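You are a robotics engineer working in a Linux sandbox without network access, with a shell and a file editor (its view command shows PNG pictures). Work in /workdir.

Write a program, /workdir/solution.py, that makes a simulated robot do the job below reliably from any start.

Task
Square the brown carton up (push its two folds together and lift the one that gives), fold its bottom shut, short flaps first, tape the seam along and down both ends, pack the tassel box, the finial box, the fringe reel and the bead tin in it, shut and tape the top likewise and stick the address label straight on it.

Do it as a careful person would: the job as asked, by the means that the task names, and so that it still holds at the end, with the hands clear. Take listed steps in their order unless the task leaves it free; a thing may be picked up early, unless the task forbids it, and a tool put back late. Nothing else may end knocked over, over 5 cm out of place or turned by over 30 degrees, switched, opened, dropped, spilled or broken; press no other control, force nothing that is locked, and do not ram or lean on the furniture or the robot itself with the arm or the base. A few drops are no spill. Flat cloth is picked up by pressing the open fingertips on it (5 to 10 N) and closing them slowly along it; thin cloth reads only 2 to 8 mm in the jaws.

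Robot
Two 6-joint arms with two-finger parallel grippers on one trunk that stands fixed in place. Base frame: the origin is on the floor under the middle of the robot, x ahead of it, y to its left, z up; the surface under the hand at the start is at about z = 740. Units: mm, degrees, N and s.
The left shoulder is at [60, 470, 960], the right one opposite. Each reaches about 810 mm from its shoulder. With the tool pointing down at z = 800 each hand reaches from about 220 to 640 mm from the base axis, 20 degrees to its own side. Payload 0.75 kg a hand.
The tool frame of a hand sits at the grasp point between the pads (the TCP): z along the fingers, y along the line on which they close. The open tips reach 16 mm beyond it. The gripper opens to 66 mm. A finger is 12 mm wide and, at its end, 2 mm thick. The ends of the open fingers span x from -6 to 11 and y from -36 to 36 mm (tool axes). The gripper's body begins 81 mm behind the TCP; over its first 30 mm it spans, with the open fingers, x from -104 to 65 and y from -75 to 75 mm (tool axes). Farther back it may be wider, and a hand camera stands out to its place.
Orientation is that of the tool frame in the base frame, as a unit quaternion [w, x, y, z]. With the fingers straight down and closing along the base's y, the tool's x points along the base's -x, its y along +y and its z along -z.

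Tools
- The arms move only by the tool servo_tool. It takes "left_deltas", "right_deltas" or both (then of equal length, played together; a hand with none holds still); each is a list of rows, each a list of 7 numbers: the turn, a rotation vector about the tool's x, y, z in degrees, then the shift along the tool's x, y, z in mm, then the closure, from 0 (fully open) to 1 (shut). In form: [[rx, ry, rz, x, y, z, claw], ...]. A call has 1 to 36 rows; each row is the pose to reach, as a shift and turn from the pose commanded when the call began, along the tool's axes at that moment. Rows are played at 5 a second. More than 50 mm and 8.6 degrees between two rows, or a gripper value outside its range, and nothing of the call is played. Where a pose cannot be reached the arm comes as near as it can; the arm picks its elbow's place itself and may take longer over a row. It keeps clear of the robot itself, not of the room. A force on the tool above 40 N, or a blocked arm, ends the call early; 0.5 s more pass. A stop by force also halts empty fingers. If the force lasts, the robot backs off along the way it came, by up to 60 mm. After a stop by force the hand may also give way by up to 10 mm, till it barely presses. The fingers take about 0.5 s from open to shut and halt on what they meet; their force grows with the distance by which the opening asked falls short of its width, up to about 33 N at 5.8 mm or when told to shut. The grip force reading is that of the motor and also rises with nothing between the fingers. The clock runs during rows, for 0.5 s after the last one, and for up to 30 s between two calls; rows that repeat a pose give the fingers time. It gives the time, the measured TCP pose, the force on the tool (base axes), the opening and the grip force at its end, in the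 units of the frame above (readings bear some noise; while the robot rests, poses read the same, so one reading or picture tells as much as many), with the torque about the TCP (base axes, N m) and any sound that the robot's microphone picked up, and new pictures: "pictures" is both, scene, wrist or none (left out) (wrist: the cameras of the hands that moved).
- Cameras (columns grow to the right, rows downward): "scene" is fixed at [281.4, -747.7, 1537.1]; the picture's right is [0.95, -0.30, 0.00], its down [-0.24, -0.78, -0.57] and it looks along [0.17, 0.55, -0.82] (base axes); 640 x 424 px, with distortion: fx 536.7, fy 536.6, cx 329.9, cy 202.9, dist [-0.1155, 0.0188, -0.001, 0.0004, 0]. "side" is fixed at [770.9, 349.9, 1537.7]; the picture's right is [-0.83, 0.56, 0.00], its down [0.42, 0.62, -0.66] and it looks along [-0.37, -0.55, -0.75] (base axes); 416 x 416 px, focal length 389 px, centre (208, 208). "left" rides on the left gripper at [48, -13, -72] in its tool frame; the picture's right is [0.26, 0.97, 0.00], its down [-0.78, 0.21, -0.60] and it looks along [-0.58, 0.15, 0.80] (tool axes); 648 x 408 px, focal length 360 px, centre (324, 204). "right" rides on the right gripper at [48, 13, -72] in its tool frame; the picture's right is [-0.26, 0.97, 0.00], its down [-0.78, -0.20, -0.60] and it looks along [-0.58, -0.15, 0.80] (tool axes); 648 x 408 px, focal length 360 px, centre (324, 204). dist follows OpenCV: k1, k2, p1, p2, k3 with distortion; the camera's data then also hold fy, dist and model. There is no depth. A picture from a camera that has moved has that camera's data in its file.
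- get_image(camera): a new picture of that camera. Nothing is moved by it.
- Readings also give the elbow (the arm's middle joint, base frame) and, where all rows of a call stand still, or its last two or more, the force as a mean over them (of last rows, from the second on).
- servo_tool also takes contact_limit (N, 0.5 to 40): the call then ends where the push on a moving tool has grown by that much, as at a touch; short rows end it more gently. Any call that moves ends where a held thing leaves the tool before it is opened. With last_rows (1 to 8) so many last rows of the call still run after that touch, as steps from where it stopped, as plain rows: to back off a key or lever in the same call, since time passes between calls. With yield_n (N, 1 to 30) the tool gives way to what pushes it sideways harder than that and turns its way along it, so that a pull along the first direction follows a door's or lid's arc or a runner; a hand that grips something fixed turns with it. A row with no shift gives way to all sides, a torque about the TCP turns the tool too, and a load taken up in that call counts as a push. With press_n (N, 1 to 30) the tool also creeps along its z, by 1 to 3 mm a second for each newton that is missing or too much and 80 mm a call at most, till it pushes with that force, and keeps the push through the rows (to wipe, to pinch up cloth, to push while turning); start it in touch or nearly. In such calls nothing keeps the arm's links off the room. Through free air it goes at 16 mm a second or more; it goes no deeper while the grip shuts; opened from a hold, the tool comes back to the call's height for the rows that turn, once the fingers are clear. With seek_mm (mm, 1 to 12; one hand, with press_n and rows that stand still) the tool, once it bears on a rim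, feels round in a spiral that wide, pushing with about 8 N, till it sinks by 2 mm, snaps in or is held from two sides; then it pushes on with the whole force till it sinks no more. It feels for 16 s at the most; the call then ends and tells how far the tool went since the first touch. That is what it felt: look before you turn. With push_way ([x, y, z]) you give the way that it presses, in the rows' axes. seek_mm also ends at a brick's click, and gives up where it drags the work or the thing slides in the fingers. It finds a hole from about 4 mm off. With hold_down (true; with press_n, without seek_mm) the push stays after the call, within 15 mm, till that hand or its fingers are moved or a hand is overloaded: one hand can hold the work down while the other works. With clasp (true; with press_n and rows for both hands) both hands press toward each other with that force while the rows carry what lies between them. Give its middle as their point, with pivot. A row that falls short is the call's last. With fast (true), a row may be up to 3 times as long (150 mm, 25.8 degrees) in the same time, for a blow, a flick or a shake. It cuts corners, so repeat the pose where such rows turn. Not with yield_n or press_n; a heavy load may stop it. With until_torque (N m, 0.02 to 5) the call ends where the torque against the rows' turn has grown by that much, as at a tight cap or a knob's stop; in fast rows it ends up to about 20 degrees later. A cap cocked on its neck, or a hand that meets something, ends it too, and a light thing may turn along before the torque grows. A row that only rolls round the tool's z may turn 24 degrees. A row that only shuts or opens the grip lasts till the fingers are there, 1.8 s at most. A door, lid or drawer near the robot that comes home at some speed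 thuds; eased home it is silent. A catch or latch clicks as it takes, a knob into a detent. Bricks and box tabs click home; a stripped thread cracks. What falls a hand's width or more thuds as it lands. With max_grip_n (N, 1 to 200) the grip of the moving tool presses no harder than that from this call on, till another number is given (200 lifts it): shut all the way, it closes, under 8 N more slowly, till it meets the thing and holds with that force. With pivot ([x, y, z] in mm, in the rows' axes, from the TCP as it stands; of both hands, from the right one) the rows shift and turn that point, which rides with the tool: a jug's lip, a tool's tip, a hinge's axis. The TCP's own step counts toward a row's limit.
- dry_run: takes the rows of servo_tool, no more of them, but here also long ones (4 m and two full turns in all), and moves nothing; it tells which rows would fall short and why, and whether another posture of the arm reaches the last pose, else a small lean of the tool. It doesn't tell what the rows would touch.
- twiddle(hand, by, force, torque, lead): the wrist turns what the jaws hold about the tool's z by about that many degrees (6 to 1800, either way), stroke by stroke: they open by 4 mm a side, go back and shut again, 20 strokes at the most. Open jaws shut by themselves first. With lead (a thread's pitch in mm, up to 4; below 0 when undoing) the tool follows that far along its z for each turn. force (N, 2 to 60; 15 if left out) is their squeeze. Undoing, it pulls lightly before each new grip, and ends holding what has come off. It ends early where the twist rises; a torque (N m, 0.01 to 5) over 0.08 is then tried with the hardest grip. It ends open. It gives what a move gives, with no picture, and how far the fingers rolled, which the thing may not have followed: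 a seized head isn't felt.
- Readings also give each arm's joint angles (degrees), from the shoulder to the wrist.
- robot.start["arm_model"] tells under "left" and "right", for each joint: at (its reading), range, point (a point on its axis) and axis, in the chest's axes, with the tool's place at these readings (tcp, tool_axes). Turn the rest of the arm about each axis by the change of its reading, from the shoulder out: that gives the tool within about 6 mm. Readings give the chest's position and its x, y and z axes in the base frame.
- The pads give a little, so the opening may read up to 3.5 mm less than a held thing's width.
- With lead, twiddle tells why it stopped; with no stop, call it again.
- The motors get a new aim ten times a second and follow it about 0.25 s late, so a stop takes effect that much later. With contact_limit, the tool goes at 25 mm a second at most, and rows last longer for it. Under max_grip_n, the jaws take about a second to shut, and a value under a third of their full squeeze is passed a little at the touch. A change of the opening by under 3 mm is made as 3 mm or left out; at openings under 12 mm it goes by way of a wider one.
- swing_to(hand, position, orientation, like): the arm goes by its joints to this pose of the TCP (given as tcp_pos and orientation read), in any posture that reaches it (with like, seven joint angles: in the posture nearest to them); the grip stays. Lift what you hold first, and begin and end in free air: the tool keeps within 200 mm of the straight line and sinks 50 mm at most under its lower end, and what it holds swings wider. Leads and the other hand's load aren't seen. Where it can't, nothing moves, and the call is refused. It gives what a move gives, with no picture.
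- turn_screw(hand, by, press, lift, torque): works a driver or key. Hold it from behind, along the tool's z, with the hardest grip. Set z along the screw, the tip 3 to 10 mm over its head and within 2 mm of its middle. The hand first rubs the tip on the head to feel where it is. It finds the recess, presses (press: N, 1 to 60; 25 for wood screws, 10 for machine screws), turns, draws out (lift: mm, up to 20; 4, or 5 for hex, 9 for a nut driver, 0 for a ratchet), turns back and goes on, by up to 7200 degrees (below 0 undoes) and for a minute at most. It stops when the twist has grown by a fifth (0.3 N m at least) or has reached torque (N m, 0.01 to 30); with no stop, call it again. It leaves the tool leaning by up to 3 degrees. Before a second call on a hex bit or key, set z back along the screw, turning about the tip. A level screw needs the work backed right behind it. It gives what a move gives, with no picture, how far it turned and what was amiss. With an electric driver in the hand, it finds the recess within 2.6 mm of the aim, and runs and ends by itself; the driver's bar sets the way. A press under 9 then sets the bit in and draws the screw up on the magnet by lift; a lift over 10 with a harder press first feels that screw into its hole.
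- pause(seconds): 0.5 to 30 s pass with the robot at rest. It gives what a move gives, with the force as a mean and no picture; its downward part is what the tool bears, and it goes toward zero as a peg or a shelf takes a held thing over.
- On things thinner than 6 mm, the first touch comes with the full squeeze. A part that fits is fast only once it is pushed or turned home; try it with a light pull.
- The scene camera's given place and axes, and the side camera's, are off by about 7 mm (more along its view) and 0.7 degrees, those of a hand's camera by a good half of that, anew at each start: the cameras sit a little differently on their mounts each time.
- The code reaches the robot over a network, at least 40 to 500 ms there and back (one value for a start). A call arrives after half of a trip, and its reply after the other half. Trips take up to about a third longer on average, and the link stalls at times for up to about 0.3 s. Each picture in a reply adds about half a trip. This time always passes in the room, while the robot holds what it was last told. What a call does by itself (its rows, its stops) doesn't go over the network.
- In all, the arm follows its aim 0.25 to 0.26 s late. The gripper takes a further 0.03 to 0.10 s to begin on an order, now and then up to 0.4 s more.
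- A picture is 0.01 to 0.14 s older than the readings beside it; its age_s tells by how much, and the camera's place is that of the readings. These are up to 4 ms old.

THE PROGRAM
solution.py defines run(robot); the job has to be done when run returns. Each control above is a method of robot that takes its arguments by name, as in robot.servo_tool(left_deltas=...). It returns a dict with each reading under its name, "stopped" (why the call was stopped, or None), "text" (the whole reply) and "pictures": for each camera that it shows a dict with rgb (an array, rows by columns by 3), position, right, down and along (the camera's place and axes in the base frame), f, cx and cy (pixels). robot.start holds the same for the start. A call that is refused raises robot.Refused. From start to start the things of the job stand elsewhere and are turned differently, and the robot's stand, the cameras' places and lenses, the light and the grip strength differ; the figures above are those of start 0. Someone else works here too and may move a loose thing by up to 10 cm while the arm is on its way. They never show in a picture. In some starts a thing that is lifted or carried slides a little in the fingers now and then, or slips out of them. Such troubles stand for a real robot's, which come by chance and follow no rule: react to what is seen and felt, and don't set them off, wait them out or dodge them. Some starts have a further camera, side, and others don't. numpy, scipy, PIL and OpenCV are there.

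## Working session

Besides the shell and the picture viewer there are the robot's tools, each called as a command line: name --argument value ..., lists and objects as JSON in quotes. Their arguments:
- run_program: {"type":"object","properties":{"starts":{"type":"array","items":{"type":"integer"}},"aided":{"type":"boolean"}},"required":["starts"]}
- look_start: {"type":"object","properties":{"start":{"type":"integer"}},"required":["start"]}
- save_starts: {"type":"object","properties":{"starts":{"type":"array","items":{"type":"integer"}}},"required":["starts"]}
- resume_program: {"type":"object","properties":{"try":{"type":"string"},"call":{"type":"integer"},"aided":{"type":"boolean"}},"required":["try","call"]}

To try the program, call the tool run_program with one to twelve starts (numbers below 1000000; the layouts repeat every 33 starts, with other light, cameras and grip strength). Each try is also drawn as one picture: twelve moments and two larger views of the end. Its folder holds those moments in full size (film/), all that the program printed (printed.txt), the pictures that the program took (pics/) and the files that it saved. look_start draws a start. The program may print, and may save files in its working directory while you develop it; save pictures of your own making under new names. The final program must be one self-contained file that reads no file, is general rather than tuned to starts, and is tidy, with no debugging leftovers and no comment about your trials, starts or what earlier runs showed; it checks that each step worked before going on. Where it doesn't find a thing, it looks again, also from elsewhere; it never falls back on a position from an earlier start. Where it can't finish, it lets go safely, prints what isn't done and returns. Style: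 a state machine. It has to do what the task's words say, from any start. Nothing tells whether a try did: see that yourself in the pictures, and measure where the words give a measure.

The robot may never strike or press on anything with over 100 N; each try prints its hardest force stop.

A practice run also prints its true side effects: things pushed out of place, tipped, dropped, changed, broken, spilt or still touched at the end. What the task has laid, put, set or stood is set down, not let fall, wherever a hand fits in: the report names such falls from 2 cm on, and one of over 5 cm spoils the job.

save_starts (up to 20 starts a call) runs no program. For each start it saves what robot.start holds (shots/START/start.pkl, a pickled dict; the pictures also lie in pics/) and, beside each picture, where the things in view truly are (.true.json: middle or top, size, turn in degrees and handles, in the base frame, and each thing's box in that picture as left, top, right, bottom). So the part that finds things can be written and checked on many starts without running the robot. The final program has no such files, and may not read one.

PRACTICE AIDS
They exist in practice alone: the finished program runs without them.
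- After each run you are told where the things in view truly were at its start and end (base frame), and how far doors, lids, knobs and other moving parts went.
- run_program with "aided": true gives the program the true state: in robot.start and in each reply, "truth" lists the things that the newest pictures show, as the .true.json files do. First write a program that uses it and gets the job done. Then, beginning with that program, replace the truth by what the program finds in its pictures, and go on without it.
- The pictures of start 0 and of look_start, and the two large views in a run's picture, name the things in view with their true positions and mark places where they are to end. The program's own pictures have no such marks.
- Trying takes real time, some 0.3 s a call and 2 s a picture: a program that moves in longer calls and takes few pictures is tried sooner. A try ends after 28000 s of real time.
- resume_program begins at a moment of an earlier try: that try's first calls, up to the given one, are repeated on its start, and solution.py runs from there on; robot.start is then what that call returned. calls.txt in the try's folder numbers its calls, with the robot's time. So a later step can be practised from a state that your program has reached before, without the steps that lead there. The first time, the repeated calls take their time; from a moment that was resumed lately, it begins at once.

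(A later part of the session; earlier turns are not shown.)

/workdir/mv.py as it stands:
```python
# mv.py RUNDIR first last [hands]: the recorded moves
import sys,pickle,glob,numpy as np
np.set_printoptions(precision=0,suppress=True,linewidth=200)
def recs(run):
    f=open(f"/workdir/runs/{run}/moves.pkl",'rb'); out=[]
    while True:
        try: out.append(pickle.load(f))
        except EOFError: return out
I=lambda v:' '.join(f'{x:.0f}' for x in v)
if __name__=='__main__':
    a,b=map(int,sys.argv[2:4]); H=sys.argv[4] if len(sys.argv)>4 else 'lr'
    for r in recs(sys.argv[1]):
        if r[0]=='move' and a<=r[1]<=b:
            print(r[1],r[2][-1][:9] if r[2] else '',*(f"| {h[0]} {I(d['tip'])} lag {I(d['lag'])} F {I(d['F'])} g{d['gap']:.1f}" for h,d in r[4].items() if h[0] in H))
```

```bash
cd /workdir && cat dev/fin.py; python3 dev/fin.py a 098_start205 098_start209 098_start210 098_start211; sed -n 1,400p runs/098_start211/log.txt | awk -F'[][]' '$2>=140 && $2<=330' | cut -c1-180
```

```text
# fin.py OUT RUN.. : of a sources-only try, the last tape checks of bottom and top (left view, end view) and the last look at the label
import sys,glob,os,cv2,numpy as np
rows=[]
for run in sys.argv[2:]:
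    P=sorted((int(os.path.basename(p)[:3]),os.path.basename(p)[4:-4],p) for p in glob.glob(f'/workdir/runs/{run}/pics/*.png') if not os.path.basename(p).startswith('000'))
    T=[(P[i],P[i+2]) for i in range(len(P)-3) if P[i][0]>120 and [p[1] for p in P[i:i+4]]==['left','right','right','left'] and P[i+1][0]==P[i][0]+1 and P[i+2][0]-P[i+1][0]<=5]
    print(run,[t[0][0] for t in T])
    ims=[]
    for p in (*T[0],*T[-1],P[-2]):
        im=cv2.imread(p[2])[20:340,150:500]; im=cv2.resize(im,(306,280),interpolation=cv2.INTER_AREA); cv2.putText(im,f'{run[9:]}:{p[0]}',(4,14),0,.5,(255,255,0),1); ims.append(im)
    rows.append(np.hstack(ims))
cv2.imwrite(f'/workdir/v/{sys.argv[1]}.png',np.vstack(rows))
098_start205 [199, 371]
098_start209 [210, 382]
098_start210 [201, 368]
098_start211 [302, 474]
[148]     feel_handle -1.1795061075931699
[161]    ! ['tape_seam'] ['heard: rip, snap']
[162]    ! ['tape_seam'] ['heard: rip']
[172]    ! ['tape_seam'] ['heard: snap']
[172]     tape_seam False
[172] == put_gun_back bottom t=406
[179] == check_tape bottom t=426
[183]    see carton NOT FOUND off None  cpu1.1 ? None
[185]    see carton NOT FOUND off None  cpu0.9 ? None
[187]    see carton NOT FOUND off None  cpu0.7 ? None
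[189]    see carton [322.4  47.8 112.2  90.9  90.   90.   90.   90. ] off None  cpu0.9 ? None
[189]     is_shut False
[189]    see carton [322.5  47.8 112.2  91.   50.   90.   50.   90. ] off None  cpu0.0 ? None
[189] == fold_long bottom t=446
[198]    see carton [ 378.  -149.5  131.1   92.5   54.3   90.    49.    90. ] off None  cpu0.1 ? None
[206] == tape bottom t=504
[210]    see carton [ 387.9 -162.3  135.4   87.    89.3   90.    85.    89.2] off None  cpu0.9 ? None
[210]     is_shut True
[210]    see carton [ 387.8 -162.2  135.4   87.1   89.4   88.2   85.    89.3] off None  cpu0.5 ? None
[214]    see tape gun [ 553.  -609.1   21.6] off None  cpu0.0 
[217]    see tape gun [ 553.2 -608.7   21.6] off None  cpu0.0 
[227]     feel_handle -1.42990363171441
[234]    ! ['tape_seam'] ['heard: rip']
[235]    ! ['tape_seam'] ['heard: rip']
[236]    ! ['tape_seam'] ['heard: rip']
[237]    ! ['tape_seam'] ['heard: rip']
[239]    ! ['tape_seam'] ['heard: rip, rip, rip']
[241]    ! ['tape_seam'] ['heard: rip, rip, rip']
[243]    ! ['tape_seam'] ['heard: rip']
[245]    ! ['tape_seam'] ['heard: rip']
[246]    ! ['tape_seam'] ['heard: rip']
[247]    ! ['tape_seam'] ['heard: snap']
[247]     tape_seam True
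[247] == put_gun_back bottom t=600
[254] == check_tape bottom t=620
[258]    see carton [ 392.  -157.9  135.9   87.1   90.6   90.    86.8   90. ] off None  cpu0.2 ? None
[258]     is_shut True
[258]    see carton [ 391.9 -158.   135.9   87.1   90.6   90.    86.8   90. ] off None  cpu0.1 ? None
[260]     tape_share 1.0
[260] == turn_over bottom t=633
[269]    see carton [ 390.1 -151.3   99.9   87.6   91.6   90.    90.3   90. ] off None  cpu0.1 ? None
[273] == turn_over bottom t=676
[276]    see carton [ 385.7 -150.4  101.5   92.     1.7    3.1    1.8    2.3] off None  cpu0.2 ? None
[276]    see carton [ 385.7 -150.4  101.5   92.     1.7    3.1    1.9    2.3] off None  cpu0.1 ? None
[276]     tape_share 1.0
[276]    see carton NOT FOUND off None  cpu0.7 ? None
[276]    see carton [ 386.2 -151.7  101.9   92.7   93.2   90.1   93.9   90.1] off None  cpu0.1 ? None
[276]     tape_share 0.3103448275862069
[276]    see carton [ 385.7 -150.4  101.5   92.     1.7    3.1    1.8    2.2] off None  cpu0.1 ? None
[276] == pack top t=682
[281]    see carton [357.8 -70.1 122.8  92.3   2.    0.    3.1   2.3] off None  cpu0.1 ? None
[283]    see tassel box [400.2 241.3 107.3] off None  cpu0.0 
[292] == pack top t=728
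[295]    see carton [357.8 -70.1 122.9  92.2   2.1   0.    3.2   1.5] off None  cpu0.1 ? None
[297]    see finial box [311.7 206.2  43.9] off None  cpu0.5 
[299]    see finial box [313.3 225.7 134.4] off None  cpu0.5 
[301]    see finial box [311.9 227.7 134.3] off None  cpu0.0 
[310] == pack top t=764
[313]    see carton [362.1 -68.6 122.9  92.6   2.4   0.    0.    1.4] off None  cpu0.1 ? None
[315]    see fringe reel NOT FOUND off None  cpu0.5 
[317]    see fringe reel [465.4 212.   -0. ] off None  cpu0.1 
[319]    see fringe reel [466.1 214.    0. ] off None  cpu0.0 
[328] == pack top t=802
```

```bash
cd /workdir && sed -n 1,400p runs/098_start211/log.txt | awk -F'[][]' '$2>=120 && $2<=165' | cut -c1-180; python3 mv.py 098_start211 150 179 r | cut -c1-200; ls runs/098_start211/pics | sed -n 30,90p | tr '\n' ' '
```

```text
[122]    see carton [ 380.2 -149.   130.8   92.5    0.    90.     3.4   90.1] off None  cpu0.1 ? None
[130] == tape bottom t=308
[134]    see carton [ 392.9 -162.1  137.1   87.5   89.7   90.    87.2   88.5] off None  cpu0.1 ? None
[134]     is_shut True
[134]    see carton [ 393.  -162.1  137.1   87.4   89.7   90.    88.4   88.4] off None  cpu0.1 ? None
[138]    see tape gun [ 530.7 -611.9   22.4] off None  cpu0.0 
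[148]     feel_handle -1.1795061075931699
[161]    ! ['tape_seam'] ['heard: rip, snap']
[162]    ! ['tape_seam'] ['heard: rip']
150 take_gun | r 500 -643 751 lag -1 -1 -0 F -7 4 6 g65.5
151 take_gun | r 501 -644 750 lag 0 -1 -1 F -5 3 4 g21.8
152 take_gun | r 501 -642 998 lag 0 0 -3 F 10 -8 -6 g21.8
153 tape_seam | r 566 -296 1168 lag -0 2 -2 F -18 -2 -14 g21.8
154 tape_seam | r 625 -344 988 lag 0 1 -3 F -3 2 -2 g21.8
155 tape_seam | r 615 -338 987 lag 1 -1 -2 F -4 -4 -10 g22.0
156 tape_seam | r 622 -340 995 lag -0 2 -1 F -21 0 -8 g22.0
157 tape_seam | r 632 -351 1006 lag 1 0 -3 F -18 -0 -8 g22.0
158 tape_seam | r 614 -341 1050 lag 8 -7 -1 F 27 -5 3 g22.5
159 tape_seam | r 500 -234 1133 lag 3 -1 -2 F 12 6 2 g21.8
160 tape_seam | r 452 -200 1114 lag 45 -60 -8 F 24 -4 -0 g27.5
161 tape_seam | r 414 -160 1108 lag -6 -8 -15 F 5 2 -5 g21.8
162 tape_seam | r 324 -68 1105 lag 32 -32 -6 F 2 -19 -11 g23.0
163 tape_seam | r 224 39 1033 lag 39 -23 35 F 11 -20 10 g23.0
164 tape_seam | r 221 35 1033 lag 31 -16 36 F 3 -4 7 g22.8
165 tape_seam | r 219 32 1034 lag 26 -10 44 F -4 13 13 g22.8
166 tape_seam | r 217 41 1036 lag 32 -20 21 F 10 -21 2 g22.8
167 tape_seam | r 216 42 1033 lag 34 -17 45 F 6 2 18 g23.0
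168 tape_seam | r 213 38 1034 lag 28 -10 45 F -1 8 13 g23.0
169 tape_seam | r 214 35 1035 lag 23 -4 54 F -6 13 17 g23.0
170 tape_seam | r 219 29 1043 lag 25 -4 56 F -4 11 16 g23.0
171 tape_seam | r 224 26 1045 lag 30 -1 68 F -6 9 23 g23.5
172 tape_seam | r 437 -173 1244 lag 4 1 -2 F -11 -7 -18 g22.0
173  | r 437 -172 1245 lag 4 2 -0 F -10 -6 -16 g22.0
174 return_gu | r 498 -643 997 lag -2 -1 -5 F 9 -8 -7 g21.8
175 return_gu | r 503 -646 780 lag 2 -6 7 F -8 5 4 g22.0
176 return_gu | r 503 -646 763 lag 2 -5 8 F -7 5 3 g21.8
177 return_gu | r 505 -647 759 lag 4 -7 17 F -9 5 14 g21.8
178 return_gu | r 501 -646 749 lag -0 -4 2 F -2 2 5 g65.8
179 return_gu | r 501 -645 951 lag -0 -2 0 F 7 -5 -4 g65.8
022_left.png 024_right.json 024_right.png 026_left.json 026_left.png 027_right.json 027_right.png 032_left.json 032_left.png 046_left.json 046_left.png 061_left.json 061_left.png 075_left.json 075_left.png 077_left.json 077_left.png 084_left.json 084_left.png 085_right.json 085_right.png 087_left.json 087_left.png 089_left.json 089_left.png 096_left.json 096_left.png 097_right.json 097_right.png 099_left.json 099_left.png 101_left.json 101_left.png 112_left.json 112_left.png 113_right.json 113_right.png 124_left.json 124_left.png 125_right.json 125_right.png 132_left.json 132_left.png 133_right.json 133_right.png 141_left.json 141_left.png 142_right.json 142_right.png 152_left.json 152_left.png 153_right.json 153_right.png 165_right.json 165_right.png 167_right.json 167_right.png 171_right.json 171_right.png 221_left.json 221_left.png 
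```

View /workdir/v/a.png

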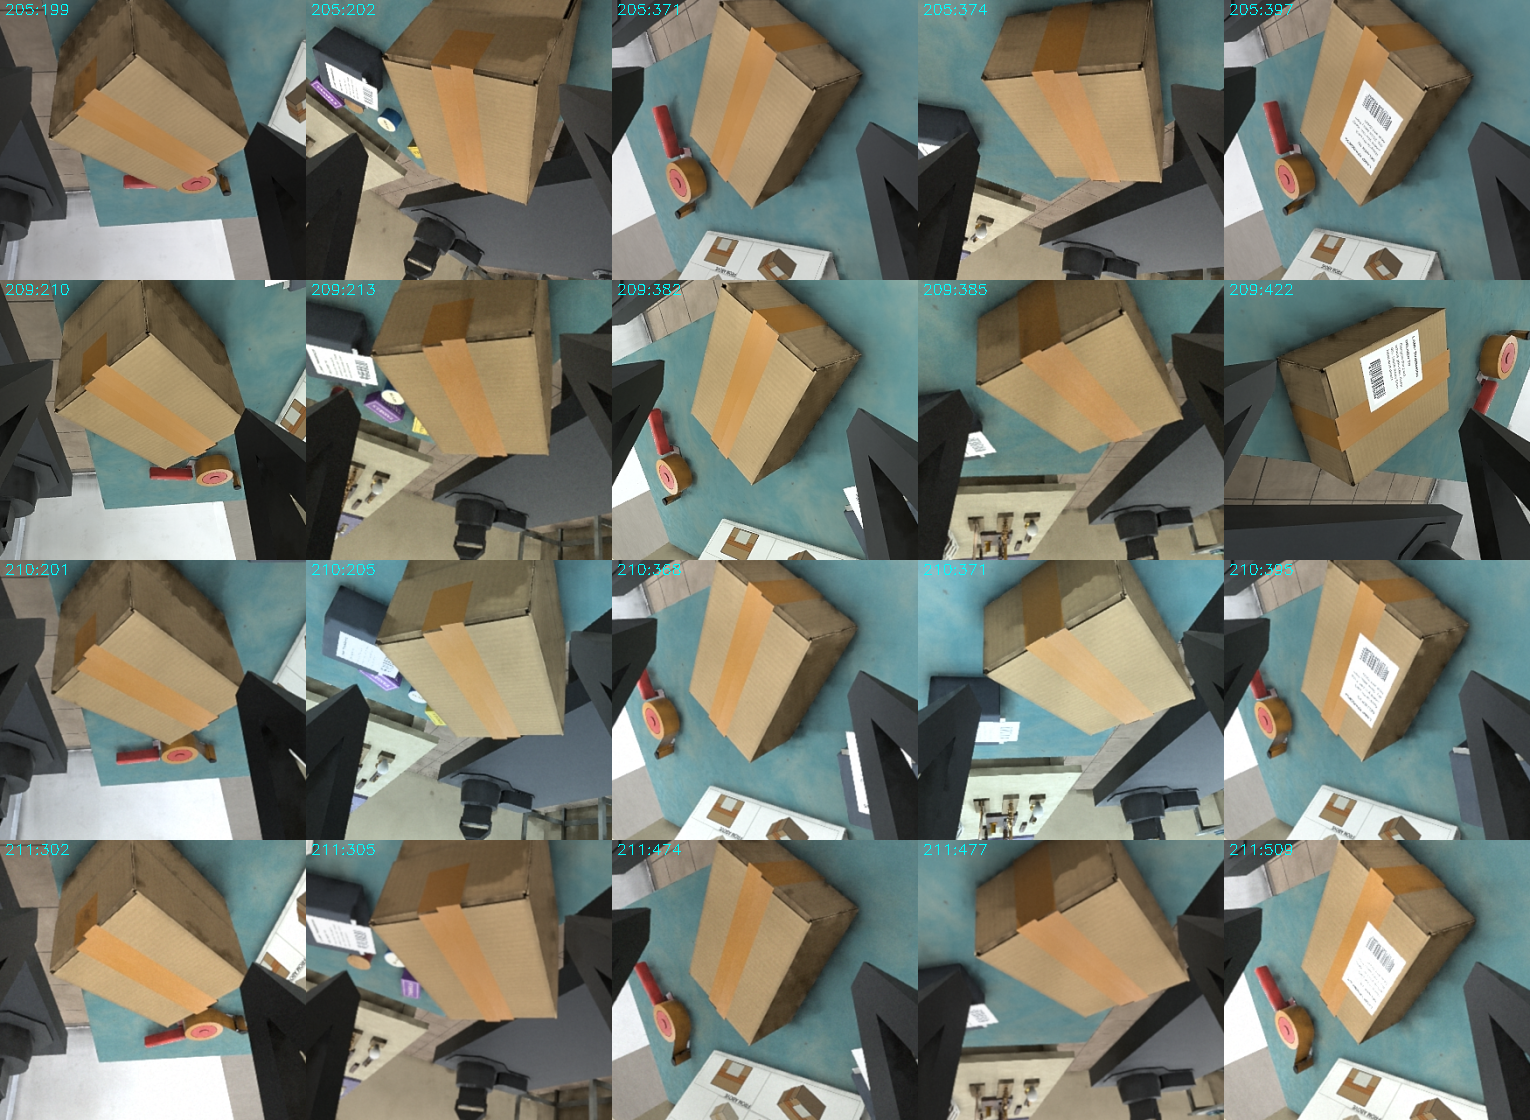

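```bash
cd /workdir && cat src/50_tape.py
```

```text
# ---------------------------------------------------------------- the tape gun
# The gun's frame, as it lies on its side: x to the nose, z up.

ROLLER = vec(141.5, -50.5, 0)
ROLLER_RADIUS = 12.0
GUN_WEIGHT = 4.5
GUN_HEIGHT = 29.0  # of its frame over the table
WALL_PRESS, TOP_PRESS = {-1: 6.0, 1: 7.0}, 9.5  # N on the right end, the left end and the flaps
GUN_BALLS = np.array([(35, 10, 0, 56), (100, -25, 0, 36), (140, -50, 0, 26), (-90, -17, 0, 18), (-138, -17, 0, 18)])
HANDLE_HOLD, HANDLE_LEAN = (-39, -17, -17.5), 48.0  # so the hand's body bears on the handle if the nose droops
HANDLE_WIDTH, HANDLE_TOP = 22.0, 20.5  # the second is z of fingertips that rest on it
GUN_GRIP = tip_at(HANDLE_HOLD, aim(0, HANDLE_LEAN, 180))  # the hand's pose in the gun's frame
RIDING = 9.0  # mm by which the roller lags upward if an edge holds it up
WALL_RUN, LEG = LENGTH / 2 + CARD + ROLLER_RADIUS, -50.0  # x of the roller on an end wall, and z at the strip's ends


def gun_joints(arm, gun):
    """The joint angles for taking the gun, with the wrist bent the way that taping needs."""
    for twist in sorted(range(-12, 13, 2), key=abs):
        tracks = arm.postures([gun.shifted(GUN_HEIGHT * UP) @ tip_at(HANDLE_HOLD, aim(twist, HANDLE_LEAN, 180))])
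        q = max((track[0] for track in tracks), key=lambda q: q[4])
        if q[4] > 15 and arm.room(q) > 2:
            return q
    raise Trouble("the tape gun is out of reach")


def hover_over_gun(robot, gun):
    arm = robot.right
    q = gun_joints(arm, gun)
    robot.reach({"right": Way(arm.hover(q, 200), OPENING)})
    robot.go(arm, arm.hover(q, 130), arm.hover(q, 75), speed=120)
    return arm


def feel_handle(robot, gun):
    """Lowers the right fingertips onto the gun's handle; gives by how much it lies higher than it seems to."""
    arm = robot.right
    resting = arm.true_pose(gun_joints(arm, gun)).shifted((HANDLE_TOP - HANDLE_HOLD[2]) * UP)
    robot.go(arm, Way(resting.shifted(25 * UP), 14), speed=50)
    bearing = []
    for height in range(12, -16, -3):
        robot.move({"right": Way(resting.shifted(height * UP))}, {"rows": 1}, speed=30)
        bearing.append(arm.lag[2] + arm.force[2] / 3)
        if bearing[-1] > bearing[0] + 3.5:
            higher = arm.pose.p[2] - resting.p[2]
            robot.go(arm, resting.shifted(25 * UP), speed=50)
            robot.set_gap(arm, OPENING)
            return higher
    raise Trouble("the tape gun's handle is not to be felt")


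def lower_to(robot, arm, pose):
    """Sinks to a pose in two steps, and makes up in the second for what the first fell short."""
    robot.move({arm.name: Way(pose.shifted(8 * UP))}, {"rows": 1}, speed=50)
    robot.move({arm.name: Way(pose.shifted(-np.clip(arm.lag[2], -3, 3) * UP))}, {"rows": 1}, speed=30)


def take_gun(robot, gun):
    """Takes the gun from under the right hand."""
    arm = robot.right
    q = gun_joints(arm, gun)
    lower_to(robot, arm, arm.true_pose(q))
    robot.move({"right": Way(gap=20), "rows": 6}, {"right": Way(gap=0)}, {"rows": 4})
    if abs(arm.gap - HANDLE_WIDTH) > 5:
        let_go(robot, arm, OPENING)
        raise Trouble("the tape gun is not in the fingers")
    in_hand = GUN_GRIP.inverse()
    arm.held, arm.load, arm.point = HANDLE_WIDTH, (GUN_WEIGHT, in_hand((10, 0, 0))), in_hand(ROLLER)
    arm.carried = np.column_stack([in_hand(GUN_BALLS[:, :3]), GUN_BALLS[:, 3]])
    robot.go(arm, *(arm.hover(q, height) for height in (25, 60, 120, 250)), speed=120)


def roller_way(seam, grip, x, z, tilt, normal=0.0, press=0.0, pull=0.0, skew=0.0):
    """The roller's axis at x, z from the middle of the shut face, the handle `tilt` over the way it goes."""
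    c, s = cos_sin(tilt)
    axes = rot_z(skew) @ np.array([[-c, -s, 0], [0, 0, 1], [-s, c, 0]])
    gun = Pose(vec(x, 0, z + CARD / 2) - axes @ ROLLER, axes)
    c, s = cos_sin(normal)
    return Way(seam @ gun @ grip, push=seam.R @ (press * vec(c, 0, -s) + pull * vec(s, 0, c)))


def wall_tilts(arm, seam):
    """The gun's tilts at the upper edges of both end walls, as square to them as the arm reaches, or else None."""
    def reached(x, z, tilts):
        for tilt in tilts:
            if max(arm.room(track[0]) for track in arm.postures([roller_way(seam, GUN_GRIP, x, z, tilt).pose])) > 9:
                return tilt
        return None

    return reached(-WALL_RUN, 8, range(144, 131, -3)), reached(WALL_RUN + 10, -4, range(18, 31, 3))


def steady_way(seam, height, push=0.0, brace=0.0):
    """The left fingertips on the far long flap, out of the gun's way."""
    return Way(seam @ tip_at((75, -62, height + 7), aim(125, 48)), gap=20, push=seam.R @ vec(brace, 0, -push))


def tape_seam(robot, seam, rack, droop):
    """One strip: up the right end, along the seam and down the left end, where lifting the gun cuts it.

    Tells whether the tape was heard to unwind on each face, and not to tear between them. The roller has to lie flat,
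    so it allows for the angle by which the end walls are racked and for that by which the gun may droop.
    The gun twists in the fingers unless it pushes lengthwise, so it is turned in the air at each edge.
    """
    def roller(x, z, tilt, *push):
        return roller_way(seam, grip, x, z, tilt, *push, skew=rack * (abs(tilt - 84) > 30))

    def on_wall(side, z, tilt):
        return roller(side * (WALL_RUN - yielded[side]), z, tilt, 90 + 90 * side, WALL_PRESS[side])

    def follow(side):
        """The grip and the carton give way, which would take the push off the roller."""
        yielded[side] = np.clip(yielded[side] - side * right.lag @ along - 2, -3, 10)

    def gets_round_edge(z):
        """The roller meets the left end at z; if that is too high, it rides up on the wall's upper edge."""
        yielded[1] = 0
        robot.go(right, roller(146, z, last))
        robot.move({"right": roller(wall, z, last), "rows": 2},
                   {"right": on_wall(1, z, last), "left": steady_way(seam, 0, 22, 2), "rows": 5}, {"rows": 1}, speed=30)
        follow(1)
        robot.move({"right": on_wall(1, z, last), "rows": 2}, {"right": on_wall(1, z - 8, last + 1)}, speed=30)
        return right.lag[2] < RIDING

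    left, right, along, yielded = robot.left, robot.right, seam.R[:, 0], {-1: 0, 1: 0}
    grip = Pose(HANDLE_HOLD, rot_y(-droop)) @ Pose(-vec(*HANDLE_HOLD)) @ GUN_GRIP
    wall, top, (first, last) = WALL_RUN, ROLLER_RADIUS, wall_tilts(right, seam)
    low, end = min(first - 4, 132), max(last + 2, 28)
    robot.travel(right=[roller(-155, 70, 100), roller(-wall, LEG, low), roller(0, top, 80), roller(wall, LEG, end)])
    robot.go(right, roller(-162, 0, low - 10), roller(-150, LEG, low))
    holding, _ = left.pose((0, 0, TIP)), robot.sounds()
    robot.move({"right": roller(-wall, LEG, low)}, {"right": on_wall(-1, LEG, low), "rows": 4}, speed=30)
    follow(-1)
    robot.move({"right": on_wall(-1, LEG, low), "rows": 3},
               {"right": on_wall(-1, -34, low + (first - low) / 3)}, speed=30)
    begun = robot.sounds()[-1:] == ["rip"]
    robot.go(right, on_wall(-1, 0, first), speed=30)
    robot.go(right, roller(-126, 14, first, 0, 2.5), roller(-116, 26, first - 6), speed=30)
    seam = seam.shifted(along * 0.6 * np.clip((left.pose((0, 0, TIP)) - holding) @ along, -12, 12))
    robot.go(right, roller(-112, 27, 84), roller(-111, 23, 84))
    robot.move({"right": roller(-111, top, 84, 90, TOP_PRESS), "rows": 5}, {"rows": 2},
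               {"right": roller(-10, top, 80, 90, TOP_PRESS, 0.5)}, speed=40)
    longer = (seam.inverse() @ right.pose @ grip.inverse())(ROLLER)[2] - top - CARD / 2
    grip = grip.shifted(vec(-np.clip(longer, -6, 6), 0, 0))
    robot.go(left, hold_way(seam, 30, ASTRIDE), steady_way(seam, 30), steady_way(seam, 0), speed=100)
    robot.move({"left": steady_way(seam, 0, 22), "rows": 3}, {"right": roller(110, top, 78, 90, TOP_PRESS, 0.5)},
               {"right": roller(128, 9, 78, 90, 7, 0.5)}, {"right": roller(146, 6, 78)}, speed=40)
    under_edge = np.clip(longer, -6, 0) - 5
    if not gets_round_edge(under_edge):
        robot.go(right, roller(146, 6, last), speed=40)
        gets_round_edge(under_edge - 8)
    across = robot.sounds()
    follow(1)
    robot.go(right, on_wall(1, -34, end - (end - last) / 3), speed=30)
    down = robot.sounds()
    follow(1)
    robot.move({"right": on_wall(1, LEG, end)}, {"rows": 2}, speed=30)
    further, arrived = robot.sounds(), right.lag[2] < RIDING
    robot.move({"right": roller(148, LEG + 5, end + 4), "left": steady_way(seam, 0, 10), "rows": 3},
               {"right": roller(164, -20, 45)}, {"right": roller(162, 45, 55)}, {"right": roller(90, 110, 70)},
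               {"right": roller(-20, 140, 85), "left": steady_way(seam, 80)}, speed=120)
    return begun and arrived and across.count("rip") > 4 and "rip" in down + further and "snap" not in across + down


def return_gun(robot, gun):
    arm = robot.right
    q = gun_joints(arm, gun)
    robot.reach({"right": Way(arm.hover(q, 250))})
    robot.go(arm, *(arm.hover(q, height) for height in (120, 60, 25)), speed=120)
    lower_to(robot, arm, arm.true_pose(q))
    let_go(robot, arm, OPENING)
    robot.go(arm, *(arm.hover(q, height) for height in (25, 60, 120, 200)), speed=120)


def tape_share(shots, seam):
    """Of the spots along the seam and down its ends that face a camera, the share that are as red as tape."""
    def redness(shot, point, offsets):
        red, green, _ = np.median(shot.colours(shot.project(seam(vec(*point) + np.outer(offsets, (0, 1, 0))))), axis=0)
        return np.log((red + 0.01) / (green + 0.01))

    def shows(shot, point):
        strip = min(redness(shot, point, side * np.arange(3, 10)) for side in (-1, 1))
        return strip > redness(shot, point, np.r_[-58:-42, 42:58]) + 0.035

    spots = [((x, 0, CARD), UP) for x in range(-110, 111, 10)]
    spots += [((side * (LENGTH / 2 + CARD), 0, -down), vec(side, 0, 0)) for side in (-1, 1) for down in (15, 25, 35)]
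    votes = [[shows(shot, point) for shot in shots if unit(seam.inverse()(shot.camera().p) - point) @ normal > 0.28]
             for point, normal in spots]
    return sum(map(any, votes)) / max(sum(map(bool, votes)), 1)
```

```bash
cd /workdir && python3 mv.py 098_start211 146 165 | cut -c1-220; echo; python3 mv.py 098_start211 228 248 | cut -c1-220; ls runs/098_start211/film; grep -n "" runs/098_start211/calls.txt | sed -n 168,200p | cut -c1-200
```

```text
146 feel_hand | l 348 -113 933 lag 8 4 -1 F 3 -0 18 g41.8 | r 504 -644 788 lag 3 -2 5 F -6 5 8 g14.0
147 feel_hand | l 348 -113 933 lag 8 4 -1 F 2 1 18 g41.8 | r 502 -644 814 lag 1 -1 -1 F 6 -3 -8 g14.0
148 feel_hand | l 348 -113 933 lag 8 4 -1 F 2 1 18 g41.8 | r 502 -643 813 lag 0 -1 -1 F -0 0 -1 g65.5
149 take_gun | l 348 -113 933 lag 8 4 -1 F 2 1 18 g41.8 | r 500 -643 758 lag -1 -0 -1 F -6 4 6 g65.5
150 take_gun | l 348 -113 933 lag 8 4 -1 F 2 0 18 g41.8 | r 500 -643 751 lag -1 -1 -0 F -7 4 6 g65.5
151 take_gun | l 348 -113 933 lag 8 4 -1 F 2 2 18 g41.8 | r 501 -644 750 lag 0 -1 -1 F -5 3 4 g21.8
152 take_gun | l 348 -112 933 lag 8 5 -1 F 2 1 18 g41.8 | r 501 -642 998 lag 0 0 -3 F 10 -8 -6 g21.8
153 tape_seam | l 348 -112 933 lag 8 5 -1 F 3 0 18 g41.8 | r 566 -296 1168 lag -0 2 -2 F -18 -2 -14 g21.8
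154 tape_seam | l 348 -112 933 lag 8 5 -1 F 2 0 18 g41.8 | r 625 -344 988 lag 0 1 -3 F -3 2 -2 g21.8
155 tape_seam | l 348 -112 933 lag 8 5 -1 F 2 -0 19 g41.8 | r 615 -338 987 lag 1 -1 -2 F -4 -4 -10 g22.0
156 tape_seam | l 348 -112 933 lag 8 5 -1 F 2 0 18 g41.8 | r 622 -340 995 lag -0 2 -1 F -21 0 -8 g22.0
157 tape_seam | l 348 -112 933 lag 8 5 -1 F 2 1 18 g41.8 | r 632 -351 1006 lag 1 0 -3 F -18 -0 -8 g22.0
158 tape_seam | l 348 -113 933 lag 7 5 -1 F 4 -2 17 g41.8 | r 614 -341 1050 lag 8 -7 -1 F 27 -5 3 g22.5
159 tape_seam | l 348 -113 933 lag 7 5 -1 F 2 -0 18 g41.8 | r 500 -234 1133 lag 3 -1 -2 F 12 6 2 g21.8
160 tape_seam | l 332 -118 932 lag -8 -1 -2 F -2 0 22 g41.5 | r 452 -200 1114 lag 45 -60 -8 F 24 -4 -0 g27.5
161 tape_seam | l 377 -70 941 lag -3 -4 7 F 2 -3 6 g20.0 | r 414 -160 1108 lag -6 -8 -15 F 5 2 -5 g21.8
162 tape_seam | l 376 -66 930 lag -4 -1 -4 F 2 -3 19 g20.2 | r 324 -68 1105 lag 32 -32 -6 F 2 -19 -11 g23.0
163 tape_seam | l 372 -68 930 lag -8 -2 -4 F 1 -4 18 g20.0 | r 224 39 1033 lag 39 -23 35 F 11 -20 10 g23.0
164 tape_seam | l 371 -67 929 lag -9 -2 -5 F -6 4 16 g20.2 | r 221 35 1033 lag 31 -16 36 F 3 -4 7 g22.8
165 tape_seam | l 370 -67 930 lag -10 -2 -4 F -5 4 17 g20.0 | r 219 32 1034 lag 26 -10 44 F -4 13 13 g22.8

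228 take_gun | l 346 -113 933 lag 7 4 -1 F 2 -2 18 g42.5 | r 524 -639 758 lag 0 0 -0 F -6 4 6 g66.0
229 take_gun | l 346 -113 933 lag 7 4 -1 F 4 -0 18 g42.5 | r 523 -638 751 lag 0 1 1 F -6 4 5 g66.0
230 take_gun | l 346 -113 933 lag 7 4 -1 F 3 -1 18 g42.5 | r 525 -639 750 lag 1 0 -0 F -3 1 5 g21.8
231 take_gun | l 346 -113 933 lag 7 4 -1 F 3 -0 18 g42.5 | r 525 -638 995 lag 2 1 -5 F 8 -6 -10 g21.8
232 tape_seam | l 346 -113 933 lag 7 4 -1 F 3 -1 18 g42.5 | r 557 -302 1169 lag 1 3 -1 F -16 -3 -15 g21.8
233 tape_seam | l 346 -113 933 lag 7 4 -1 F 4 -0 18 g42.5 | r 614 -349 991 lag 1 2 -1 F 3 1 0 g21.8
234 tape_seam | l 346 -113 933 lag 7 4 -1 F 3 -0 18 g42.5 | r 604 -338 985 lag -2 4 -4 F 15 -4 -5 g21.8
235 tape_seam | l 346 -113 933 lag 7 4 -1 F 2 -0 19 g42.5 | r 607 -341 996 lag -2 4 -0 F -17 -1 -7 g22.0
236 tape_seam | l 346 -113 933 lag 7 4 -1 F 4 -2 18 g42.5 | r 615 -349 1011 lag -4 6 6 F -22 1 -6 g22.0
237 tape_seam | l 346 -113 933 lag 7 4 -1 F 2 -1 18 g42.5 | r 599 -336 1045 lag -0 0 -4 F 26 -3 -1 g22.0
238 tape_seam | l 346 -113 933 lag 7 4 -1 F 3 0 17 g42.5 | r 491 -237 1132 lag 1 -1 -2 F 14 5 2 g22.0
239 tape_seam | l 346 -113 933 lag 7 4 -1 F 4 -0 18 g42.5 | r 409 -158 1119 lag -2 -1 -5 F 6 4 3 g22.0
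240 tape_seam | l 379 -66 935 lag 1 -0 1 F 2 -2 4 g20.0 | r 408 -158 1119 lag -3 -1 -5 F 6 3 2 g22.0
241 tape_seam | l 380 -65 935 lag 2 1 1 F 3 -4 18 g20.0 | r 295 -43 1110 lag 1 1 -3 F -2 -12 -10 g22.0
242 tape_seam | l 380 -65 935 lag 2 1 1 F 3 -4 20 g20.0 | r 180 60 1005 lag -0 1 -0 F 4 -18 -4 g21.8
243 tape_seam | l 379 -64 934 lag 1 2 0 F -2 3 19 g20.0 | r 187 52 1001 lag 0 -0 -2 F -9 22 -6 g22.0
244 tape_seam | l 378 -64 934 lag 0 2 -0 F -6 6 19 g20.0 | r 189 52 1000 lag 3 -0 4 F -9 19 -4 g22.0
245 tape_seam | l 378 -63 934 lag -0 2 -0 F -6 6 19 g20.0 | r 196 46 996 lag 2 -1 2 F -8 22 -4 g22.0
246 tape_seam | l 378 -64 934 lag -0 2 0 F -5 6 18 g20.0 | r 201 41 987 lag 3 -2 1 F -7 20 -6 g22.0
247 tape_seam | l 379 -66 1009 lag 1 -1 -5 F 0 -0 -6 g20.0 | r 431 -176 1242 lag 4 -0 -4 F -10 -7 -18 g22.0
248  | l 341 382 1002 lag 1 2 2 F 7 -3 2 g66.0 | r 431 -175 1242 lag 3 1 -4 F -8 -6 -14 g22.0
00_0s.png
01_54s.png
02_88s.png
03_130s.png
04_186s.png
05_261s.png
06_368s.png
07_513s.png
08_706s.png
09_830s.png
10_970s.png
11_1118s.png
168:168 395.9 s servo_tool
169:169 397.2 s servo_tool
170:170 398.6 s servo_tool
171:171 400.1 s servo_tool
172:172 405.5 s servo_tool
173:173 408.9 s servo_tool
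174:174 415.9 s servo_tool
175:175 418.8 s servo_tool
176:176 420.1 s servo_tool
177:177 421.4 s servo_tool
178:178 422.9 s servo_tool
179:179 425.8 s servo_tool
180:180 433.9 s servo_tool
181:181 435.2 s servo_tool
182:182 435.5 s get_image
183:183 435.8 s get_image
184:184 439.3 s servo_tool
185:185 439.5 s get_image
186:186 443.1 s servo_tool
187:187 443.3 s get_image
188:188 446.0 s servo_tool
189:189 446.2 s get_image
190:190 455.0 s servo_tool
191:191 456.3 s swing_to
192:192 459.8 s servo_tool
193:193 466.8 s servo_tool
194:194 474.1 s servo_tool
195:195 475.4 s swing_to
196:196 477.9 s servo_tool
197:197 478.1 s get_image
198:198 478.6 s get_image
199:199 482.2 s servo_tool
200:200 484.1 s servo_tool
```

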